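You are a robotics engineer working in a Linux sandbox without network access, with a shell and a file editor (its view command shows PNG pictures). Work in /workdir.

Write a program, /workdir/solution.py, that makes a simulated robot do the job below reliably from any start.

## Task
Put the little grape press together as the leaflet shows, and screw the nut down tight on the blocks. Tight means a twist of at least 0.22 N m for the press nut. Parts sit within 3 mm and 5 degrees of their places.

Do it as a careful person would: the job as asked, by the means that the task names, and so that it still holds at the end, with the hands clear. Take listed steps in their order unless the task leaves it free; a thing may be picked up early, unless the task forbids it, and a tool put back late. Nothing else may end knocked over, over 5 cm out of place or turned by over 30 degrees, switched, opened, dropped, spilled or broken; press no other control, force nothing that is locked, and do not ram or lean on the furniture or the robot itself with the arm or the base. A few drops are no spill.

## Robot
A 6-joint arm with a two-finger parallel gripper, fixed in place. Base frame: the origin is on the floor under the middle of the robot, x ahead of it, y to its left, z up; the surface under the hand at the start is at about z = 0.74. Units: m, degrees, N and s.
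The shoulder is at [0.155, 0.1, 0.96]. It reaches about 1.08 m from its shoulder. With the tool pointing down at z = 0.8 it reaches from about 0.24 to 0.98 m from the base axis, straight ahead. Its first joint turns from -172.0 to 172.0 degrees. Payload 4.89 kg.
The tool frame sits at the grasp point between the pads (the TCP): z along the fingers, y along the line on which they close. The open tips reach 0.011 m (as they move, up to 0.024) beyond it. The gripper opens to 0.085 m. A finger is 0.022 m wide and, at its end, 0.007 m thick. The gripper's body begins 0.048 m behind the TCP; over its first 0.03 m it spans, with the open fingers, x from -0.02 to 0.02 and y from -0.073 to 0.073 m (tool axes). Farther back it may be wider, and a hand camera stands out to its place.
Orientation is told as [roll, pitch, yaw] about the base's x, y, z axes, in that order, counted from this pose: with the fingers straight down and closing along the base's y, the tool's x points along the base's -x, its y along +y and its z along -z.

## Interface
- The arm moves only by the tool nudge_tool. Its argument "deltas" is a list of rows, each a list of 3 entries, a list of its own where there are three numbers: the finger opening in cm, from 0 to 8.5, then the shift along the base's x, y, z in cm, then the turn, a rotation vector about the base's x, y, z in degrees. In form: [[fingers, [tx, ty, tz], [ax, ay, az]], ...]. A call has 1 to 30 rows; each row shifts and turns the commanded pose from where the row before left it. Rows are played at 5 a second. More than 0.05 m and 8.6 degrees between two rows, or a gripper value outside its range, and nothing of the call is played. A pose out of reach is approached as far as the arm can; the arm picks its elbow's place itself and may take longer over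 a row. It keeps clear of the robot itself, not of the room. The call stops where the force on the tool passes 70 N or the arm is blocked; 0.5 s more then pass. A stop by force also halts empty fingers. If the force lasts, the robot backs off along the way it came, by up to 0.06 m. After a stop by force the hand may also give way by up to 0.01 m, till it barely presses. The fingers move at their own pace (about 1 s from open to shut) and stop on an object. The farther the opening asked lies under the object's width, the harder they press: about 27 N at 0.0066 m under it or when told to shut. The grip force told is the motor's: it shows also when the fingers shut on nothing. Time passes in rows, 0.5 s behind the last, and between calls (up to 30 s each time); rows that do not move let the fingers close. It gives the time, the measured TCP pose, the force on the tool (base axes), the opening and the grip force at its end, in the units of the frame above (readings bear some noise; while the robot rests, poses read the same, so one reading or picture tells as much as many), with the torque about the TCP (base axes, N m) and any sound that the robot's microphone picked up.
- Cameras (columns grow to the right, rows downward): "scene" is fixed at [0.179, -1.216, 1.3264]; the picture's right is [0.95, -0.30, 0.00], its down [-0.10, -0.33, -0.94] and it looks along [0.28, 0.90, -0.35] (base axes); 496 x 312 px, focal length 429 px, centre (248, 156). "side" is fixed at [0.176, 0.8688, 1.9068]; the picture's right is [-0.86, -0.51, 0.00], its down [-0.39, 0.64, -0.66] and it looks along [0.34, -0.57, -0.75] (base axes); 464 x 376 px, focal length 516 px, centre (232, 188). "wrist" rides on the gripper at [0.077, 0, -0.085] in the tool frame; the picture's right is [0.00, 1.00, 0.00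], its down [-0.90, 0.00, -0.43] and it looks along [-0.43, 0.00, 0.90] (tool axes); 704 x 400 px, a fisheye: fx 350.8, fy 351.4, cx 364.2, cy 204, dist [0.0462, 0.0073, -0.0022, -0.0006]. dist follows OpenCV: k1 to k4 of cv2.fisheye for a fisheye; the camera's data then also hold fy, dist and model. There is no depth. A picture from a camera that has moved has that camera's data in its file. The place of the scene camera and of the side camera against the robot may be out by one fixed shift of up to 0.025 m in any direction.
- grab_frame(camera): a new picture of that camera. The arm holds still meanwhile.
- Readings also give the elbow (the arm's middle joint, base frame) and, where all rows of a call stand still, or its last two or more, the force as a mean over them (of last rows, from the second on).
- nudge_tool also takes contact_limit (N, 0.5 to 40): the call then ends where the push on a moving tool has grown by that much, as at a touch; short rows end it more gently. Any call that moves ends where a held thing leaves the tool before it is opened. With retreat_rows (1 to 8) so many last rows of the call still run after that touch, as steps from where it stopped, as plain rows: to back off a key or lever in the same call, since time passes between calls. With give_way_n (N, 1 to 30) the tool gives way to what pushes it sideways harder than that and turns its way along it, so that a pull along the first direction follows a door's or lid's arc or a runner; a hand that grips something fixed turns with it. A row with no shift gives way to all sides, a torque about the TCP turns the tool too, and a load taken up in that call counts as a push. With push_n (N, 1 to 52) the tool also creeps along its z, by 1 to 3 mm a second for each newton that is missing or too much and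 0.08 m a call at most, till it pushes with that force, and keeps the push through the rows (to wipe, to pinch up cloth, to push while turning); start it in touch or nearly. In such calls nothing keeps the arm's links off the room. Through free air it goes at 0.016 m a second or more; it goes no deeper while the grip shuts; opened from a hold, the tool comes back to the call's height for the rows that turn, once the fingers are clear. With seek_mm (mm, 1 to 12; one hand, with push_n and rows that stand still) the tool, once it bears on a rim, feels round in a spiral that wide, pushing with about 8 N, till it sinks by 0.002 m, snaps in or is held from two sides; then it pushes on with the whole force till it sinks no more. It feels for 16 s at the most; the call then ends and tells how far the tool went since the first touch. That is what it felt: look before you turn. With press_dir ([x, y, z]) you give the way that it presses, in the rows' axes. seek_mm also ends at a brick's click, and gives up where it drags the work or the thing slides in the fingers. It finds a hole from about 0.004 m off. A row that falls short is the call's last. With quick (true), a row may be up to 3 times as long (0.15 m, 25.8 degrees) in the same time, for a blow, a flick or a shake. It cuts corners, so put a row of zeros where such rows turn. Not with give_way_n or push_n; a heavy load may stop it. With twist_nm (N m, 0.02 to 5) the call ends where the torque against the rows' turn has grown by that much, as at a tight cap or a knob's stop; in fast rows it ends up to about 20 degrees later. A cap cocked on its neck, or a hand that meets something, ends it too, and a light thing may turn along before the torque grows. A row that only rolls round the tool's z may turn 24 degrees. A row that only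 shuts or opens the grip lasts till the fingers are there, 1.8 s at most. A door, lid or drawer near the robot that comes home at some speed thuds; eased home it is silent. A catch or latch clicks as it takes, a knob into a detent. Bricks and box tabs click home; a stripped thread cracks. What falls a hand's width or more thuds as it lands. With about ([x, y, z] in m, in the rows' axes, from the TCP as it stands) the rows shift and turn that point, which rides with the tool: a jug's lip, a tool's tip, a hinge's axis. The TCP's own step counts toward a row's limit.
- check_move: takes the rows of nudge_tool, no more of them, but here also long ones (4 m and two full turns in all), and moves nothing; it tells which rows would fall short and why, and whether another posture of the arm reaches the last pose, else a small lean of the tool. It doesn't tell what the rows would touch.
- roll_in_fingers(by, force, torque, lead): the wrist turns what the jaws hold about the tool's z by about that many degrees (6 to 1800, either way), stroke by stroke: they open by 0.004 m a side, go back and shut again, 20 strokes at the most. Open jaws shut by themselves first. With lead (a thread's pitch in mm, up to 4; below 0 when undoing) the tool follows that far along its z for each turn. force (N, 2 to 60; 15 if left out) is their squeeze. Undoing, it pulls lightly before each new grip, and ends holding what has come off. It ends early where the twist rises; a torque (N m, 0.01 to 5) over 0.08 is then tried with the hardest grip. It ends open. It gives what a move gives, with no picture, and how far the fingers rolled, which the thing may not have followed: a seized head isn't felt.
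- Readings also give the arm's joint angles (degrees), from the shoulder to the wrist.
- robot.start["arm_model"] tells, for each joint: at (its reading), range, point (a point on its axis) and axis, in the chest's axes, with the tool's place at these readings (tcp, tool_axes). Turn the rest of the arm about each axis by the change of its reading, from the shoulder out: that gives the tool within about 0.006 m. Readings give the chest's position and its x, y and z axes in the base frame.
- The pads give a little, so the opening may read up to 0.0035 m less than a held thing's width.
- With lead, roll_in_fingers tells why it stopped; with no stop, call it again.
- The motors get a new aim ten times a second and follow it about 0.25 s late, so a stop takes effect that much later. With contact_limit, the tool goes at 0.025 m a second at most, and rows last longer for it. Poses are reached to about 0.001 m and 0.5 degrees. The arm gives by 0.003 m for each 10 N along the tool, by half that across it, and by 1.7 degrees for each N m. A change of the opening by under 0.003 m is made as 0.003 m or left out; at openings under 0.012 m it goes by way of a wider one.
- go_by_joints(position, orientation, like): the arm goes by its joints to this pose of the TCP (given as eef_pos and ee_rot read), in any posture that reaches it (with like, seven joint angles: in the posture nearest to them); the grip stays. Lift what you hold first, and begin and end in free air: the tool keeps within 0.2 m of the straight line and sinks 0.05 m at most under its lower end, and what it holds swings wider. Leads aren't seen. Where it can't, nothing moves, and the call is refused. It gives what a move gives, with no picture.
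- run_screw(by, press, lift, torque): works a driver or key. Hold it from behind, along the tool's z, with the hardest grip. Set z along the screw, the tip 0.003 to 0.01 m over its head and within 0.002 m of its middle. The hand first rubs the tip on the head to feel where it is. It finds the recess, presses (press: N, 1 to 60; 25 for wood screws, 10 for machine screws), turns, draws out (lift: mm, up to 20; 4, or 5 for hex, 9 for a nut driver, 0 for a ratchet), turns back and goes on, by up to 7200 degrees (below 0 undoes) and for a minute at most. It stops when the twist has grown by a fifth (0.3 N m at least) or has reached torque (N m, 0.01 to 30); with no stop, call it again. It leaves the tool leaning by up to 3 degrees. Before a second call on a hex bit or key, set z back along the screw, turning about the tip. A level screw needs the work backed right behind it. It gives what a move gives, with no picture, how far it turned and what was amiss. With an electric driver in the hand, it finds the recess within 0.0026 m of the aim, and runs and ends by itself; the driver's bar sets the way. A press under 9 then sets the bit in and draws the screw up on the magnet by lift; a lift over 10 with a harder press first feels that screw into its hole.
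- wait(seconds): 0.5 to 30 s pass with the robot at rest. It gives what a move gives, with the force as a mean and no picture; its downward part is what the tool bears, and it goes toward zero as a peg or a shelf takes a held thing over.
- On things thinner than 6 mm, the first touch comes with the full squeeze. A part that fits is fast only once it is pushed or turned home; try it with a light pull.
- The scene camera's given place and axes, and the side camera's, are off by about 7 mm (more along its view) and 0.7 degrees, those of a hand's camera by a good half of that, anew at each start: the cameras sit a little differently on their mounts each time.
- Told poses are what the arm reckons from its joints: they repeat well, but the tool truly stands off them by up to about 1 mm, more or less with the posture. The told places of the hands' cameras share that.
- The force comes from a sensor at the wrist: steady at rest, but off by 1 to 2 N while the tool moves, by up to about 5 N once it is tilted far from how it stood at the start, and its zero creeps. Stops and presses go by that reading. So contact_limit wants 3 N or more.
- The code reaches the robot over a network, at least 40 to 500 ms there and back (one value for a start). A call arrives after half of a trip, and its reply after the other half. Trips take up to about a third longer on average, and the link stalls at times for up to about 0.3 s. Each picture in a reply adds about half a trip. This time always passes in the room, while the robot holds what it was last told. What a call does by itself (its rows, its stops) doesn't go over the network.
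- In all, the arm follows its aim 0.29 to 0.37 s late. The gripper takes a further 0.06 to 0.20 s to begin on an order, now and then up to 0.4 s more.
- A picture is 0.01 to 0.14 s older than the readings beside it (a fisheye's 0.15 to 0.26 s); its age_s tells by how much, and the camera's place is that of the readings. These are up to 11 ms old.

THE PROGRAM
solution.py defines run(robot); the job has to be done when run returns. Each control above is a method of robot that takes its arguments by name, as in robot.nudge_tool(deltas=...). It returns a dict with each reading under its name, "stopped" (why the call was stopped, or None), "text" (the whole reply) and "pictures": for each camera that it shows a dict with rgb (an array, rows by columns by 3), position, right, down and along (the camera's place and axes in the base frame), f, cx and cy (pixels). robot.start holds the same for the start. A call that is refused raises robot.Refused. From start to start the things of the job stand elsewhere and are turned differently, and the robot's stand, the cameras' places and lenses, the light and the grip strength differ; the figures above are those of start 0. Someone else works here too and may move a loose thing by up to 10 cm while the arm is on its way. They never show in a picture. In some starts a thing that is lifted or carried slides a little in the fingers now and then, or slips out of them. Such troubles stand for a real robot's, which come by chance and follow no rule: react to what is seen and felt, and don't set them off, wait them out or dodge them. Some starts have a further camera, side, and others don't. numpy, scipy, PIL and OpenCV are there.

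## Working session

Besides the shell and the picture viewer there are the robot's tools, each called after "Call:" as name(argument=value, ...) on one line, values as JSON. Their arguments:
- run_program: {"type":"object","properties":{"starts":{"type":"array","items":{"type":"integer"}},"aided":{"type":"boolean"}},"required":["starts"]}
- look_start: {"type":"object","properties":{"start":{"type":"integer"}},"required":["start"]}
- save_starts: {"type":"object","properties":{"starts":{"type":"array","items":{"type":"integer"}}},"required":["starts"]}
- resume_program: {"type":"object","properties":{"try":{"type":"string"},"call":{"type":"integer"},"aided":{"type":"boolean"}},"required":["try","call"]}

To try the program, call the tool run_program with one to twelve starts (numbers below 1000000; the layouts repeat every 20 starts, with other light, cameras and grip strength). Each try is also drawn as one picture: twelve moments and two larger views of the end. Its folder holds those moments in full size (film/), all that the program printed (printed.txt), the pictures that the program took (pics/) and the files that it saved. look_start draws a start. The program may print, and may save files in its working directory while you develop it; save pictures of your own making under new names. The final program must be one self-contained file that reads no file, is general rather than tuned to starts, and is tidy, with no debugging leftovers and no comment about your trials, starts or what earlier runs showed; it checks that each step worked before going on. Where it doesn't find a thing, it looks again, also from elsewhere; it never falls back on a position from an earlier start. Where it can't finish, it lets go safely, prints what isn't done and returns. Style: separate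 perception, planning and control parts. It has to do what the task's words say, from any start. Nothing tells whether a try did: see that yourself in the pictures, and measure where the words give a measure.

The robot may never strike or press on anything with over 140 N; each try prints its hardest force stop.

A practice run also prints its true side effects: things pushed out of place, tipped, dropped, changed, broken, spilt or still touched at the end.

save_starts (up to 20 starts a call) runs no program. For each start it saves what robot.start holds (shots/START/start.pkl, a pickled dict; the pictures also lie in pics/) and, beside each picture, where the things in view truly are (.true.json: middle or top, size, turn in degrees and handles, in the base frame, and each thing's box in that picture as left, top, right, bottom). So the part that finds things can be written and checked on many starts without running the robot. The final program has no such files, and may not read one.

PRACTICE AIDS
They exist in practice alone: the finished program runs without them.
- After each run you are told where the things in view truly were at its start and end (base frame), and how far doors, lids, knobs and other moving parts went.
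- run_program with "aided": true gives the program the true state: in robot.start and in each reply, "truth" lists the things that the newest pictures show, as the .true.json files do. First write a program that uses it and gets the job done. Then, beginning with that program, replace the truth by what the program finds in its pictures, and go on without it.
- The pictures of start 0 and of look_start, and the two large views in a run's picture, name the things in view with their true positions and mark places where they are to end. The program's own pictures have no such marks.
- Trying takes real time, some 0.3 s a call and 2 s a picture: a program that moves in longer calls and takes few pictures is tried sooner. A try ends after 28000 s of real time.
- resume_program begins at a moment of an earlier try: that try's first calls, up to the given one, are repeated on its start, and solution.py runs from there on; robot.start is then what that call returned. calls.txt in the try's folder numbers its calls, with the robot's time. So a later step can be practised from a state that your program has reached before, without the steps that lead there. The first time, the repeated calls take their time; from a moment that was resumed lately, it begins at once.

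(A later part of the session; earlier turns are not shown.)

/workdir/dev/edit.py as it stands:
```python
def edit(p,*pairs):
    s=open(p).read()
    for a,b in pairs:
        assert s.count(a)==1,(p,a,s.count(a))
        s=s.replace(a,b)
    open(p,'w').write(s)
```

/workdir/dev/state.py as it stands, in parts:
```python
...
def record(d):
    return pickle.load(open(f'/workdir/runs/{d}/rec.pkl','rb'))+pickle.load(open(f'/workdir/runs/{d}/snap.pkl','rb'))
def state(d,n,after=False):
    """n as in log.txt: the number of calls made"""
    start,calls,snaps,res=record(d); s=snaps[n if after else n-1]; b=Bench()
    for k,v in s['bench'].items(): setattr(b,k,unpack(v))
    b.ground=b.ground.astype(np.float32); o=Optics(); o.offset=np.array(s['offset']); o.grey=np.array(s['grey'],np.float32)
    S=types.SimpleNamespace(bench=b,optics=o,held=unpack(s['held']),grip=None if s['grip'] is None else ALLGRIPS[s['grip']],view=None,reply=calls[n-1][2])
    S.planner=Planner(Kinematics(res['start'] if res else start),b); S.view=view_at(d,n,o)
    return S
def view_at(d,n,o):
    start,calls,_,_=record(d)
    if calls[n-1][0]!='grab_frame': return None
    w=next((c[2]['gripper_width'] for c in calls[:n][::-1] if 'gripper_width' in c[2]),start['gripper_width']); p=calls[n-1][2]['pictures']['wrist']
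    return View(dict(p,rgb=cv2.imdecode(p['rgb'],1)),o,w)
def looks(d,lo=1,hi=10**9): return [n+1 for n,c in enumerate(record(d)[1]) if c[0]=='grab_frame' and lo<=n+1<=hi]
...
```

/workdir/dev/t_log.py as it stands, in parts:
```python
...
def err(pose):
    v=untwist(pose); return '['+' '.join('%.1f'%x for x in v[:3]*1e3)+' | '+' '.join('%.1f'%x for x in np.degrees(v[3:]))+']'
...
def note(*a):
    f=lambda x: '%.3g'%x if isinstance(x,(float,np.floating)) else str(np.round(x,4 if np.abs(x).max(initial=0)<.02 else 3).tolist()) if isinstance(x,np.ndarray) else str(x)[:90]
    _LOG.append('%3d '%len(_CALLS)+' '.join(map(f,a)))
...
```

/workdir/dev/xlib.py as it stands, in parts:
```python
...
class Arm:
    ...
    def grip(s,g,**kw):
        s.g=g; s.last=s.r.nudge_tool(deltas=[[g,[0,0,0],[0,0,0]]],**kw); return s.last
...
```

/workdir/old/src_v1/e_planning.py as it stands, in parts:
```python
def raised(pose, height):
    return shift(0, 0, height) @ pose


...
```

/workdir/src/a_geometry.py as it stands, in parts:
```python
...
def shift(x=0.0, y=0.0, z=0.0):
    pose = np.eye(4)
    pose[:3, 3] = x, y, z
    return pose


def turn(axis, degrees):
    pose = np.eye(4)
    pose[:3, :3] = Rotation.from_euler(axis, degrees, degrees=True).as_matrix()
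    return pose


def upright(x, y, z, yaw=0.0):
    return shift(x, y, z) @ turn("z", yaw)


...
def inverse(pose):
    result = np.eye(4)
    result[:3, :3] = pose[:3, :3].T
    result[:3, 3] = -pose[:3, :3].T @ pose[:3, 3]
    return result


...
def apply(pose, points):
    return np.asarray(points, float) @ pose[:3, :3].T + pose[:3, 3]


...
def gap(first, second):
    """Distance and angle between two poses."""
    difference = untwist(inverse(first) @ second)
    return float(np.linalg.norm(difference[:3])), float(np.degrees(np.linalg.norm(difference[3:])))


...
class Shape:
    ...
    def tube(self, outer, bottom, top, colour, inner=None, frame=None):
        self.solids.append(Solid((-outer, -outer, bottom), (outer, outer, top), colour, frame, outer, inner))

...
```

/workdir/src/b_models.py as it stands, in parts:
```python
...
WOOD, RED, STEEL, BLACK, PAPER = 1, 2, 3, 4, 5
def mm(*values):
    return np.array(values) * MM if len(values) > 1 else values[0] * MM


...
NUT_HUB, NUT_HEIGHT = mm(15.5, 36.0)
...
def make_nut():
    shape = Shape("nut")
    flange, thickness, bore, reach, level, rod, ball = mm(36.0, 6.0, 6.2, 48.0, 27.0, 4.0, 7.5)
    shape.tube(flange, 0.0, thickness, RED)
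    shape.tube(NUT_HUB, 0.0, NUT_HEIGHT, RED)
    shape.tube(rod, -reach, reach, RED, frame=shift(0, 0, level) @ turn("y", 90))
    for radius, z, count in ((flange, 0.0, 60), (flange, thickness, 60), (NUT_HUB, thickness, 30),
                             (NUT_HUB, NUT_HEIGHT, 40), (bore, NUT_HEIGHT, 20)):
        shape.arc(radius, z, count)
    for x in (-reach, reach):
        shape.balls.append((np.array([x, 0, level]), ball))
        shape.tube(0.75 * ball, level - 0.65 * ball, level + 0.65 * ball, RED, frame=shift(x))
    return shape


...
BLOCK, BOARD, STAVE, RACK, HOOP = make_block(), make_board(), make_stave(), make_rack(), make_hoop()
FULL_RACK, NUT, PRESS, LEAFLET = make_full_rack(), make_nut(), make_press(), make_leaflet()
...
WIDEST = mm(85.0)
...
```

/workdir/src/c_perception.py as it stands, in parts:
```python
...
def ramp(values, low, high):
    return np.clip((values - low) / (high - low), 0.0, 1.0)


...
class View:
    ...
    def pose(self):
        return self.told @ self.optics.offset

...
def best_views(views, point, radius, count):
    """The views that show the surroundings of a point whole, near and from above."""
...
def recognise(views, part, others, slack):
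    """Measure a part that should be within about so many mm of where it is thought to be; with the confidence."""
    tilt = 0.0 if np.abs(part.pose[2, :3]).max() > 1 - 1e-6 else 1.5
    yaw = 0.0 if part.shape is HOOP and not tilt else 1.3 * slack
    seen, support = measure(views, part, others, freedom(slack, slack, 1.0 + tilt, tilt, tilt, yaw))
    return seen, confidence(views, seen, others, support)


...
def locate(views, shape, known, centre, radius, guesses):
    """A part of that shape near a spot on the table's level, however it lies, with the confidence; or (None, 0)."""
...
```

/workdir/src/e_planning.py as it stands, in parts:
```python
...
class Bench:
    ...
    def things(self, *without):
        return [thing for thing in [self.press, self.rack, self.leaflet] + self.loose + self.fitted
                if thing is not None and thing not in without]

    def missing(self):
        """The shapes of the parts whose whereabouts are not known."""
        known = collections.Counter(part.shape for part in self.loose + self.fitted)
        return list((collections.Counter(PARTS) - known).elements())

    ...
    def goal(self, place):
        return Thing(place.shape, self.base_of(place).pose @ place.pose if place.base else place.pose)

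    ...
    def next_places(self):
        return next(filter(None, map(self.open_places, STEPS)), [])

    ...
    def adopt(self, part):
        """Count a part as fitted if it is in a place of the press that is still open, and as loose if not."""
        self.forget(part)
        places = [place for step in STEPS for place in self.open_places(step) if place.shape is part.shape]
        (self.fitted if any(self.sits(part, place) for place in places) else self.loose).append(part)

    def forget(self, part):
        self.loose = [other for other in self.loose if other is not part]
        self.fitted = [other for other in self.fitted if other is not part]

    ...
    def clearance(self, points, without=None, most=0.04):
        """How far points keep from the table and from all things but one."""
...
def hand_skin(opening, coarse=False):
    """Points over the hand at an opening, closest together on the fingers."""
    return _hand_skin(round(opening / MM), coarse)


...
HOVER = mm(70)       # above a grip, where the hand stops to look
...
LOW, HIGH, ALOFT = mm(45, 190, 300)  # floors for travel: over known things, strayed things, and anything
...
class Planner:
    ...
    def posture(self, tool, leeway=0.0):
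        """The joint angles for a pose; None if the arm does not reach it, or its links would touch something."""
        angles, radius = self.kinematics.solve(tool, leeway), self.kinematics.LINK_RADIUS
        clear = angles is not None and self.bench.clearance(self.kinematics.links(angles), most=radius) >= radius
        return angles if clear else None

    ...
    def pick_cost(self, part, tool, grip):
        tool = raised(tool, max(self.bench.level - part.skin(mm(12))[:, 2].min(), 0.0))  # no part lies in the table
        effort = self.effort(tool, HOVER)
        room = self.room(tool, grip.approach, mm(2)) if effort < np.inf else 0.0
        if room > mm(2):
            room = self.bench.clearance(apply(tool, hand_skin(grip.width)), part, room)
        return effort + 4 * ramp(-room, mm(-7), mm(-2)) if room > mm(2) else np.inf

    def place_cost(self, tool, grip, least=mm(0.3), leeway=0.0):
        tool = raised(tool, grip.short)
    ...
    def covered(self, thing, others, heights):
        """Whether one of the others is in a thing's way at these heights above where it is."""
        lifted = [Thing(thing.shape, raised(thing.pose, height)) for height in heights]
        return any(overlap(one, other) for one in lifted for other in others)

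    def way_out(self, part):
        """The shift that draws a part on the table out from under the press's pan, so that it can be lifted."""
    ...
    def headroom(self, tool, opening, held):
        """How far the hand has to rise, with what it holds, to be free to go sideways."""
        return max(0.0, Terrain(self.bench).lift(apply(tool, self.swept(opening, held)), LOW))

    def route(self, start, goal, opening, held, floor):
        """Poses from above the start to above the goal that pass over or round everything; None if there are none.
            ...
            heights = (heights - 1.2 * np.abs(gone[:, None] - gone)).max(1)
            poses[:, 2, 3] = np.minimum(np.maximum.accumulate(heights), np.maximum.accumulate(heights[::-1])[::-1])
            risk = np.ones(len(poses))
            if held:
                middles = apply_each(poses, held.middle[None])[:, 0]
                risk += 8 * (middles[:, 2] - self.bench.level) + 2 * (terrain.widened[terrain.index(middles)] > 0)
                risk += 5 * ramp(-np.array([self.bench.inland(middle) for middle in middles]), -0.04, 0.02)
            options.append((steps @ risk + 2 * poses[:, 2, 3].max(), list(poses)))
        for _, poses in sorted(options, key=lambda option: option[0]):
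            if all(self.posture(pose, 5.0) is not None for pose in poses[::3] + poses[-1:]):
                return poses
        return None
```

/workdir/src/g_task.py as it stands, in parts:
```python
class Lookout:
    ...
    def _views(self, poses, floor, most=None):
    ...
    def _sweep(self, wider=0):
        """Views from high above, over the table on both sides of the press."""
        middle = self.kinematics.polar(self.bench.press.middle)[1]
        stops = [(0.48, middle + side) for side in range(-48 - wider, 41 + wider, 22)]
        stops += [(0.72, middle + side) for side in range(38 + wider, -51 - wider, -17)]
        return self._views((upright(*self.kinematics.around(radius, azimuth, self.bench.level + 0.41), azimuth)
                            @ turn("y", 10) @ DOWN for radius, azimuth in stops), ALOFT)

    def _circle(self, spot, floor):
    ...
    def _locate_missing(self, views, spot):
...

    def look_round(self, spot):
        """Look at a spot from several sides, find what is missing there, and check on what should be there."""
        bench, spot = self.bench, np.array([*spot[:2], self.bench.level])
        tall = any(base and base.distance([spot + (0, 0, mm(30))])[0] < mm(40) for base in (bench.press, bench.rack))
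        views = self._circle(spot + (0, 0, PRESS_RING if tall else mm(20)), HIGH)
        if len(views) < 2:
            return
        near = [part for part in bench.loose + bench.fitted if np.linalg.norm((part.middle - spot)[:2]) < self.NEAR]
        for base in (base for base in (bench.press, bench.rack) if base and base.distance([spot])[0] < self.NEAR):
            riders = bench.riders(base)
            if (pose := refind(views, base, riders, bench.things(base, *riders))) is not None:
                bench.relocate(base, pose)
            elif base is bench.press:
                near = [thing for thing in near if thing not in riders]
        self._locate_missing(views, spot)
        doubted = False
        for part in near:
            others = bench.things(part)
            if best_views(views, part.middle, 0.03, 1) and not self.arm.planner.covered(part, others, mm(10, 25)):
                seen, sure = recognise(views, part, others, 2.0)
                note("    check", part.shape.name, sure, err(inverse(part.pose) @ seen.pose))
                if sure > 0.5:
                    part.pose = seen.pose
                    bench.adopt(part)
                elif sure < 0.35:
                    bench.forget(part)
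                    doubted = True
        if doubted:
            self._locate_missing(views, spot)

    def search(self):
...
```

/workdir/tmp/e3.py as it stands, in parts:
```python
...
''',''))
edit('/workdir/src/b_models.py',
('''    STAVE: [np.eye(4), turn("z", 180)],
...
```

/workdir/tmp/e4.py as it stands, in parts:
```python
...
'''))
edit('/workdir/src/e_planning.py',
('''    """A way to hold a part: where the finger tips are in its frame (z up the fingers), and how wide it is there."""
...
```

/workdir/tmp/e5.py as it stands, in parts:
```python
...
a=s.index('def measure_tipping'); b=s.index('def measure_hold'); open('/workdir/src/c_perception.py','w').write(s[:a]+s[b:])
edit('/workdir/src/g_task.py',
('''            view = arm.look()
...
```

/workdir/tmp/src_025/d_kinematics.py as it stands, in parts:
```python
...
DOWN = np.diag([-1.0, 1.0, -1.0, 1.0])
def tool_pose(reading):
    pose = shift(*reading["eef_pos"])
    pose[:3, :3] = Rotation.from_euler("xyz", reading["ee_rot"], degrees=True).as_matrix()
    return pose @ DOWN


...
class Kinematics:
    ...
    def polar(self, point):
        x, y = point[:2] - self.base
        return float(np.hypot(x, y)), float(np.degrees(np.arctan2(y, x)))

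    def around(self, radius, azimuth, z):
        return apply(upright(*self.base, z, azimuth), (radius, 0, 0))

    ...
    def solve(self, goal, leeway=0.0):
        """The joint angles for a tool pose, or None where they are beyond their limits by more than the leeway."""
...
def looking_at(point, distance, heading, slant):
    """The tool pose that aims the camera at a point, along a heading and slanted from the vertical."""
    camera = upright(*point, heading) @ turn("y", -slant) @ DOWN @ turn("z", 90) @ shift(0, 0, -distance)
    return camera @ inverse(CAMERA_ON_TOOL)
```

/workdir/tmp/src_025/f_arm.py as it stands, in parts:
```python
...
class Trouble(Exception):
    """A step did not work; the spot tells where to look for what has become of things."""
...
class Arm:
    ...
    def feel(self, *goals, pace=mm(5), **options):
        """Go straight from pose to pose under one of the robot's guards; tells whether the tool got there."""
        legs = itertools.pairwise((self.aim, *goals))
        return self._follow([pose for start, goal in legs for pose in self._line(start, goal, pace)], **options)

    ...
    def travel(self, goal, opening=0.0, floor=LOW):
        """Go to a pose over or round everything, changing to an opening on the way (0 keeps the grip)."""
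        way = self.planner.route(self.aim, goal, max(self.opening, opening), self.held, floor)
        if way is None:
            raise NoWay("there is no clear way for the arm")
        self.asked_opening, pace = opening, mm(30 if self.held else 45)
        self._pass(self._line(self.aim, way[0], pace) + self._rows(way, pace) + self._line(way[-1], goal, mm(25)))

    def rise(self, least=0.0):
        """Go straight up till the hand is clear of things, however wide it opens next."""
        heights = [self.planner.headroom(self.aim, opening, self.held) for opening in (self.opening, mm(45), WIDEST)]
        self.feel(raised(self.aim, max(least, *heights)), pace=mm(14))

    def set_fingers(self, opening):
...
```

View /workdir/tmp/v.png

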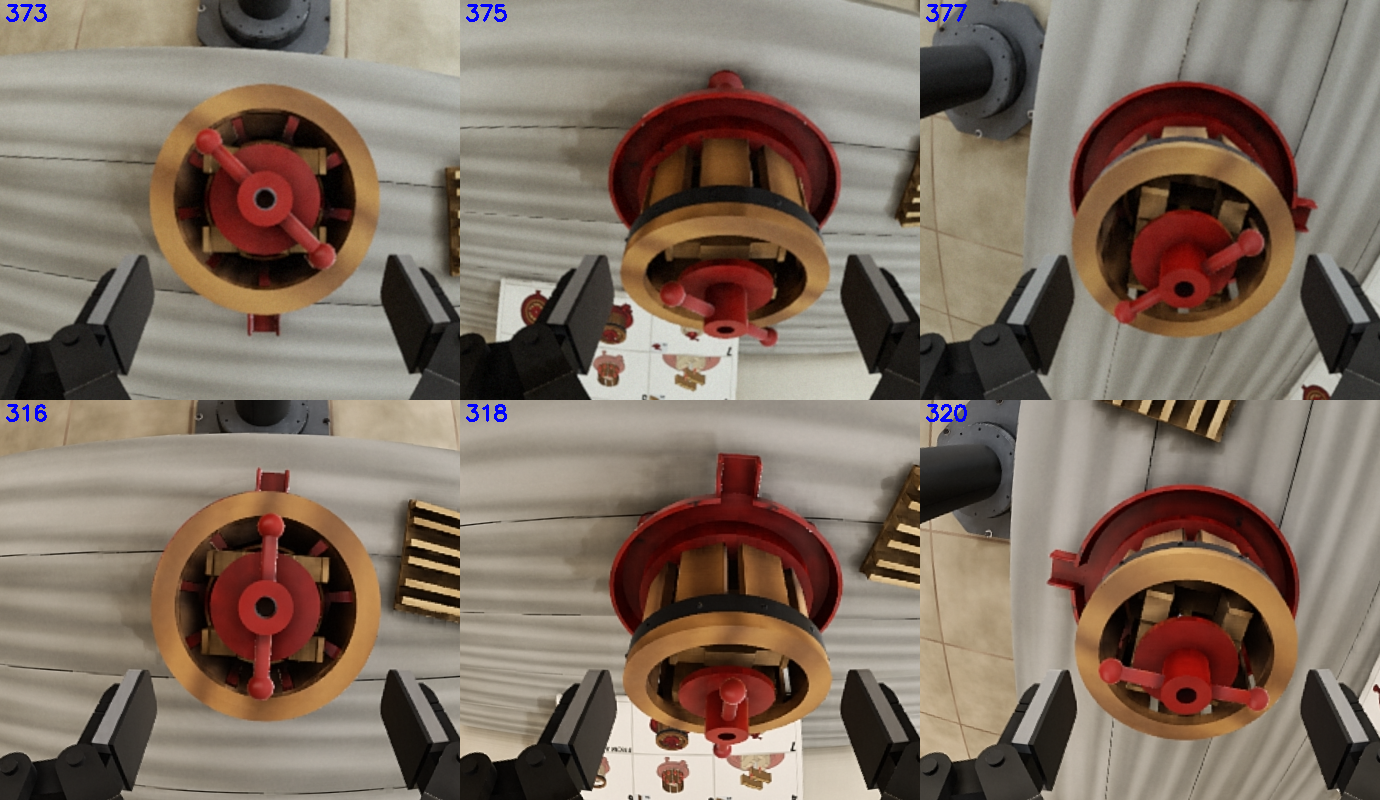

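```bash
cd /workdir && python3 - <<'E'
import sys; sys.path.insert(0,'dev')
from edit import edit
edit('src/b_models.py',
('''    shape.tube(flange, 0.0, thickness, RED)
    shape.tube(NUT_HUB, 0.0, NUT_HEIGHT, RED)
    shape.tube(rod, -reach, reach, RED, frame=shift(0, 0, level) @ turn("y", 90))
''','''    shape.tube(flange, 0.0, thickness, RED, bore)
    shape.tube(NUT_HUB, 0.0, NUT_HEIGHT, RED, bore)
    for side in (-90, 90):
        shape.tube(rod, 2 * bore, reach, RED, frame=shift(0, 0, level) @ turn("y", side))
'''))
edit('src/e_planning.py',
('''        effort = self.effort(tool, HOVER)
        room = self.room(tool, grip.approach, mm(2)) if effort < np.inf else 0.0
        if room > mm(2):
            room = self.bench.clearance(apply(tool, hand_skin(grip.width)), part, room)
        return effort + 4 * ramp(-room, mm(-7), mm(-2)) if room > mm(2) else np.inf
''','''        effort = self.effort(tool, HOVER)
        room = self.room(tool, grip.approach, mm(2)) if effort < np.inf else 0.0
        if room > mm(2):
            room = self.bench.clearance(apply(tool, hand_skin(grip.width)), part, room)
            effort = max(effort, self.effort(self.way_out(part) @ tool, HOVER))
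        return effort + 4 * ramp(-room, mm(-7), mm(-2)) if room > mm(2) else np.inf
'''),
('''        for _, poses in sorted(options, key=lambda option: option[0]):
            if all(self.posture(pose, 5.0) is not None for pose in poses[::3] + poses[-1:]):
                return poses
        return None
''','''        for _, poses in sorted(options, key=lambda option: option[0]):
            checked = [pose for pose in poses[::3] if gap(pose, start)[0] > mm(60)] + poses[-1:]
            if all(self.posture(pose, 5.0) is not None for pose in checked):
                return poses
        return None

    def routes(self, start, goal, opening, held, floor):
        """The route to a goal, or two by way of a pose nearer to the base, as when the arm is too stretched to rise."""
        if way := self.route(start, goal, opening, held, floor):
            return way
        stop = start.copy()
        stop[:3, 3] = self.kinematics.around(0.55, self.kinematics.polar(start[:3, 3])[1], self.bench.level + 0.3)
        first = self.posture(goal, 5.0) is not None and self.route(start, stop, opening, held, LOW)
        second = first and self.route(first[-1], goal, opening, held, floor)
        return first + second if second else None
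'''),
('''        """How far the hand has to rise, with what it holds, to be free to go sideways."""
''','''        """How far the hand has to rise, with what it holds, to be free to go sideways."""
'''))
edit('src/f_arm.py',
('''        way = self.planner.route(self.aim''','''        way = self.planner.routes(self.aim'''),
('''        """Go straight up till the hand is clear of things, however wide it opens next."""
        heights = [self.planner.headroom(self.aim, opening, self.held) for opening in (self.opening, mm(45), WIDEST)]
        self.feel(raised(self.aim, max(least, *heights)), pace=mm(14))
''','''        """Go straight up, as far as the arm reaches, till the hand is clear of things however wide it opens next."""
        heights = [self.planner.headroom(self.aim, opening, self.held) for opening in (self.opening, mm(45), WIDEST)]
        goals = (raised(self.aim, height) for height in np.arange(max(least, *heights), 0.0, -mm(5)))
        self.feel(next((goal for goal in goals if self.kinematics.solve(goal, 8.0) is not None), self.aim), pace=mm(14))
'''))
edit('src/g_task.py',
('''        return self._views((upright(*self.kinematics.around(radius, azimuth, self.bench.level + 0.41), azimuth)
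                            @ turn("y", 10) @ DOWN for radius, azimuth in stops), ALOFT)
''','''        views = self._views((upright(*self.kinematics.around(radius, azimuth, self.bench.level + 0.41), azimuth)
                             @ turn("y", 10) @ DOWN for radius, azimuth in stops), ALOFT)
        if not views:
            raise Trouble("the arm cannot take the camera over the table")
        return views
'''),
('''        self._locate_missing(views, spot)
        doubted = False
        for part in near:
            others = bench.things(part)
            if best_views(views, part.middle, 0.03, 1) and not self.arm.planner.covered(part, others, mm(10, 25)):
                seen, sure = recognise(views, part, others, 2.0)
                note("    check", part.shape.name, sure, err(inverse(part.pose) @ seen.pose))
                if sure > 0.5:
                    part.pose = seen.pose
                    bench.adopt(part)
                elif sure < 0.35:
                    bench.forget(part)
                    doubted = True
        if doubted:
            self._locate_missing(views, spot)
''','''        self._locate_missing(views, spot)
        if self._check(views, near):
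            self._locate_missing(views, spot)
'''),
('''    def look_round(self, spot):''','''    def _check(self, views, parts):
        """Measure anew those parts that lie open to the views, and give up any that are gone; tells if some were.

        Fitted parts are not given up where the hoop cages them, or while several others are astray and may hide them.
        """
        bench, gone = self.bench, False
        steady = len(bench.missing()) > 1
        caged = (BOARD, BLOCK, STAVE) if any(part.shape is HOOP for part in bench.fitted) else ()
        for part in parts:
            others = bench.things(part)
            if best_views(views, part.middle, 0.03, 1) and not self.arm.planner.covered(part, others, mm(10, 25)):
                seen, sure = recognise(views, part, others, 2.0)
                note("    check", part.shape.name, sure, err(inverse(part.pose) @ seen.pose))
                if sure > 0.5 and part.shape not in caged:
                    part.pose = seen.pose
                    bench.adopt(part)
                elif sure < 0.35 and not (part in bench.fitted and (steady or part.shape in caged)):
                    bench.forget(part)
                    gone = True
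        return gone

    def look_round(self, spot):'''))
E
cat > tmp/q.py <<'E'
exec(open('dev/state.py').read())
for d in ('028_start30','028_start33'):
    n=int([l for l in open(f'runs/{d}/log.txt') if 'nut slipped' in l][0].split()[0])
    S=state(d,n+5); b=S.bench; views=[view_at(d,k,S.optics) for k in looks(d,n,n+12)]
    spot=b.press.pose[:3,3]
    part,sure=locate(views,NUT,b.things(),spot,.18,[b.goal(p) for p in b.next_places()])
    print(len(views),sure,part and err(inverse(b.press.pose)@part.pose)); b.adopt(part); print(len(b.fitted),b.next_places())
for d in ('028_start29','028_start32'):
    s,c,_,_=record(d); S=state(d,len(c)); pl=S.planner; k=pl.kinematics
    for j in (-1,-2,-3):
        tool=tool_pose(c[j][2]); goal=looking_at(S.bench.press.middle,.32,k.polar(S.bench.press.middle)[1],0)
        w=pl.routes(tool,goal,WIDEST,None,HIGH); print(d,j,pl.route(tool,goal,WIDEST,None,HIGH) is not None,w and [(round(k.polar(p[:3,3])[0],2),round(p[2,3],2),(a:=k.solve(p,20)) is not None and round(a[2])) for p in w[::4]])
E
python3 tmp/q.py
```

```text
5 0.8470728793309439 [-0.4 0.1 155.1 | 0.0 -0.0 134.8]
17 []
5 0.8811764705882353 [0.3 0.2 155.5 | -0.0 -0.0 90.7]
17 []
028_start29 -1 False None
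028_start29 -2 False None
028_start29 -3 False None
028_start32 -1 False [(0.83, np.float64(0.82), False), (0.8, np.float64(0.86), 27), (0.77, np.float64(0.9), 37), (0.74, np.float64(0.91), 47), (0.71, np.float64(0.92), 56), (0.68, np.float64(0.93), 62), (0.65, np.float64(0.95), 67), (0.62, np.float64(0.98), 72), (0.59, np.float64(1.0), 76), (0.56, np.float64(1.03), 79), (0.55, np.float64(1.04), 80), (0.56, np.float64(1.04), 77), (0.58, np.float64(1.04), 74), (0.59, np.float64(1.04), 72), (0.6, np.float64(1.04), 69), (0.61, np.float64(1.04), 66), (0.62, np.float64(1.04), 62), (0.63, np.float64(1.04), 59), (0.64, np.float64(1.04), 55), (0.66, np.float64(1.04), 51), (0.67, np.float64(1.04), 47)]
028_start32 -2 False [(0.83, np.float64(0.82), False), (0.8, np.float64(0.86), 27), (0.77, np.float64(0.9), 37), (0.74, np.float64(0.91), 47), (0.71, np.float64(0.92), 56), (0.68, np.float64(0.93), 62), (0.65, np.float64(0.95), 67), (0.62, np.float64(0.98), 72), (0.59, np.float64(1.0), 76), (0.56, np.float64(1.03), 79), (0.55, np.float64(1.04), 80), (0.56, np.float64(1.04), 77), (0.58, np.float64(1.04), 74), (0.59, np.float64(1.04), 72), (0.6, np.float64(1.04), 69), (0.61, np.float64(1.04), 66), (0.62, np.float64(1.04), 62), (0.63, np.float64(1.04), 59), (0.64, np.float64(1.04), 55), (0.66, np.float64(1.04), 51), (0.67, np.float64(1.04), 47)]
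028_start32 -3 False [(0.83, np.float64(0.82), False), (0.8, np.float64(0.86), 24), (0.77, np.float64(0.89), 36), (0.74, np.float64(0.91), 45), (0.71, np.float64(0.91), 55), (0.68, np.float64(0.91), 63), (0.65, np.float64(0.94), 68), (0.62, np.float64(0.97), 72), (0.59, np.float64(1.0), 76), (0.56, np.float64(1.02), 79), (0.55, np.float64(1.04), 79), (0.56, np.float64(1.04), 77), (0.58, np.float64(1.04), 74), (0.59, np.float64(1.04), 71), (0.6, np.float64(1.04), 68), (0.61, np.float64(1.04), 66), (0.62, np.float64(1.04), 62), (0.63, np.float64(1.04), 59), (0.64, np.float64(1.04), 55), (0.66, np.float64(1.04), 51), (0.67, np.float64(1.04), 47)]
```

```bash
cd /workdir && ls && ls src dev tmp | head -100 && wc -l src/*.py && cat tmp/q.py
```

```text
dev
old
pics
runs
shots
solution.py
src
start0
tmp
dev:
build.py
edit.py
geo.py
lay.py
load.py
meas.py
mont.py
o_detect.py
o_drops.py
o_fall.py
o_final.py
o_flip.py
o_hold.py
o_pads.py
o_plan.py
o_prof.py
o_slide.py
ortho.py
replay.py
resume.py
slips.py
state.py
sum.py
t_drop.py
t_gather.py
t_log.py
t_probe.py
tr.sh
xlib.py

src:
a_geometry.py
b_models.py
c_perception.py
d_kinematics.py
e_planning.py
f_arm.py
g_task.py

tmp:
a.png
b.png
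c.png
c1.py
det0.pkl
det1.pkl
det10.pkl
det12.pkl
det17.pkl
det18.pkl
det4.pkl
det5.pkl
det6.pkl
e.py
e1.py
e2.py
e3.py
e4.py
e5.py
f1.txt
f2.txt
h.py
hold_rows.pkl
layouts.pkl
leaf.py
m1.pkl
m1.py
m2.pkl
m2.py
m3.pkl
m3.py
m4.py
m5.py
m6.py
pads_data.pkl
q.py
src_025
t_flip.py
t_nut.py
t_nut2.py
t_nut3.py
t_resume.py
t_shove.py
t_stop.py
v.png
w.py
   273 src/a_geometry.py
   244 src/b_models.py
   617 src/c_perception.py
   100 src/d_kinematics.py
   489 src/e_planning.py
   120 src/f_arm.py
   480 src/g_task.py
  2323 total
exec(open('dev/state.py').read())
for d in ('028_start30','028_start33'):
    n=int([l for l in open(f'runs/{d}/log.txt') if 'nut slipped' in l][0].split()[0])
    S=state(d,n+5); b=S.bench; views=[view_at(d,k,S.optics) for k in looks(d,n,n+12)]
    spot=b.press.pose[:3,3]
    part,sure=locate(views,NUT,b.things(),spot,.18,[b.goal(p) for p in b.next_places()])
    print(len(views),sure,part and err(inverse(b.press.pose)@part.pose)); b.adopt(part); print(len(b.fitted),b.next_places())
for d in ('028_start29','028_start32'):
    s,c,_,_=record(d); S=state(d,len(c)); pl=S.planner; k=pl.kinematics
    for j in (-1,-2,-3):
        tool=tool_pose(c[j][2]); goal=looking_at(S.bench.press.middle,.32,k.polar(S.bench.press.middle)[1],0)
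        w=pl.routes(tool,goal,WIDEST,None,HIGH); print(d,j,pl.route(tool,goal,WIDEST,None,HIGH) is not None,w and [(round(k.polar(p[:3,3])[0],2),round(p[2,3],2),(a:=k.solve(p,20)) is not None and round(a[2])) for p in w[::4]])
```

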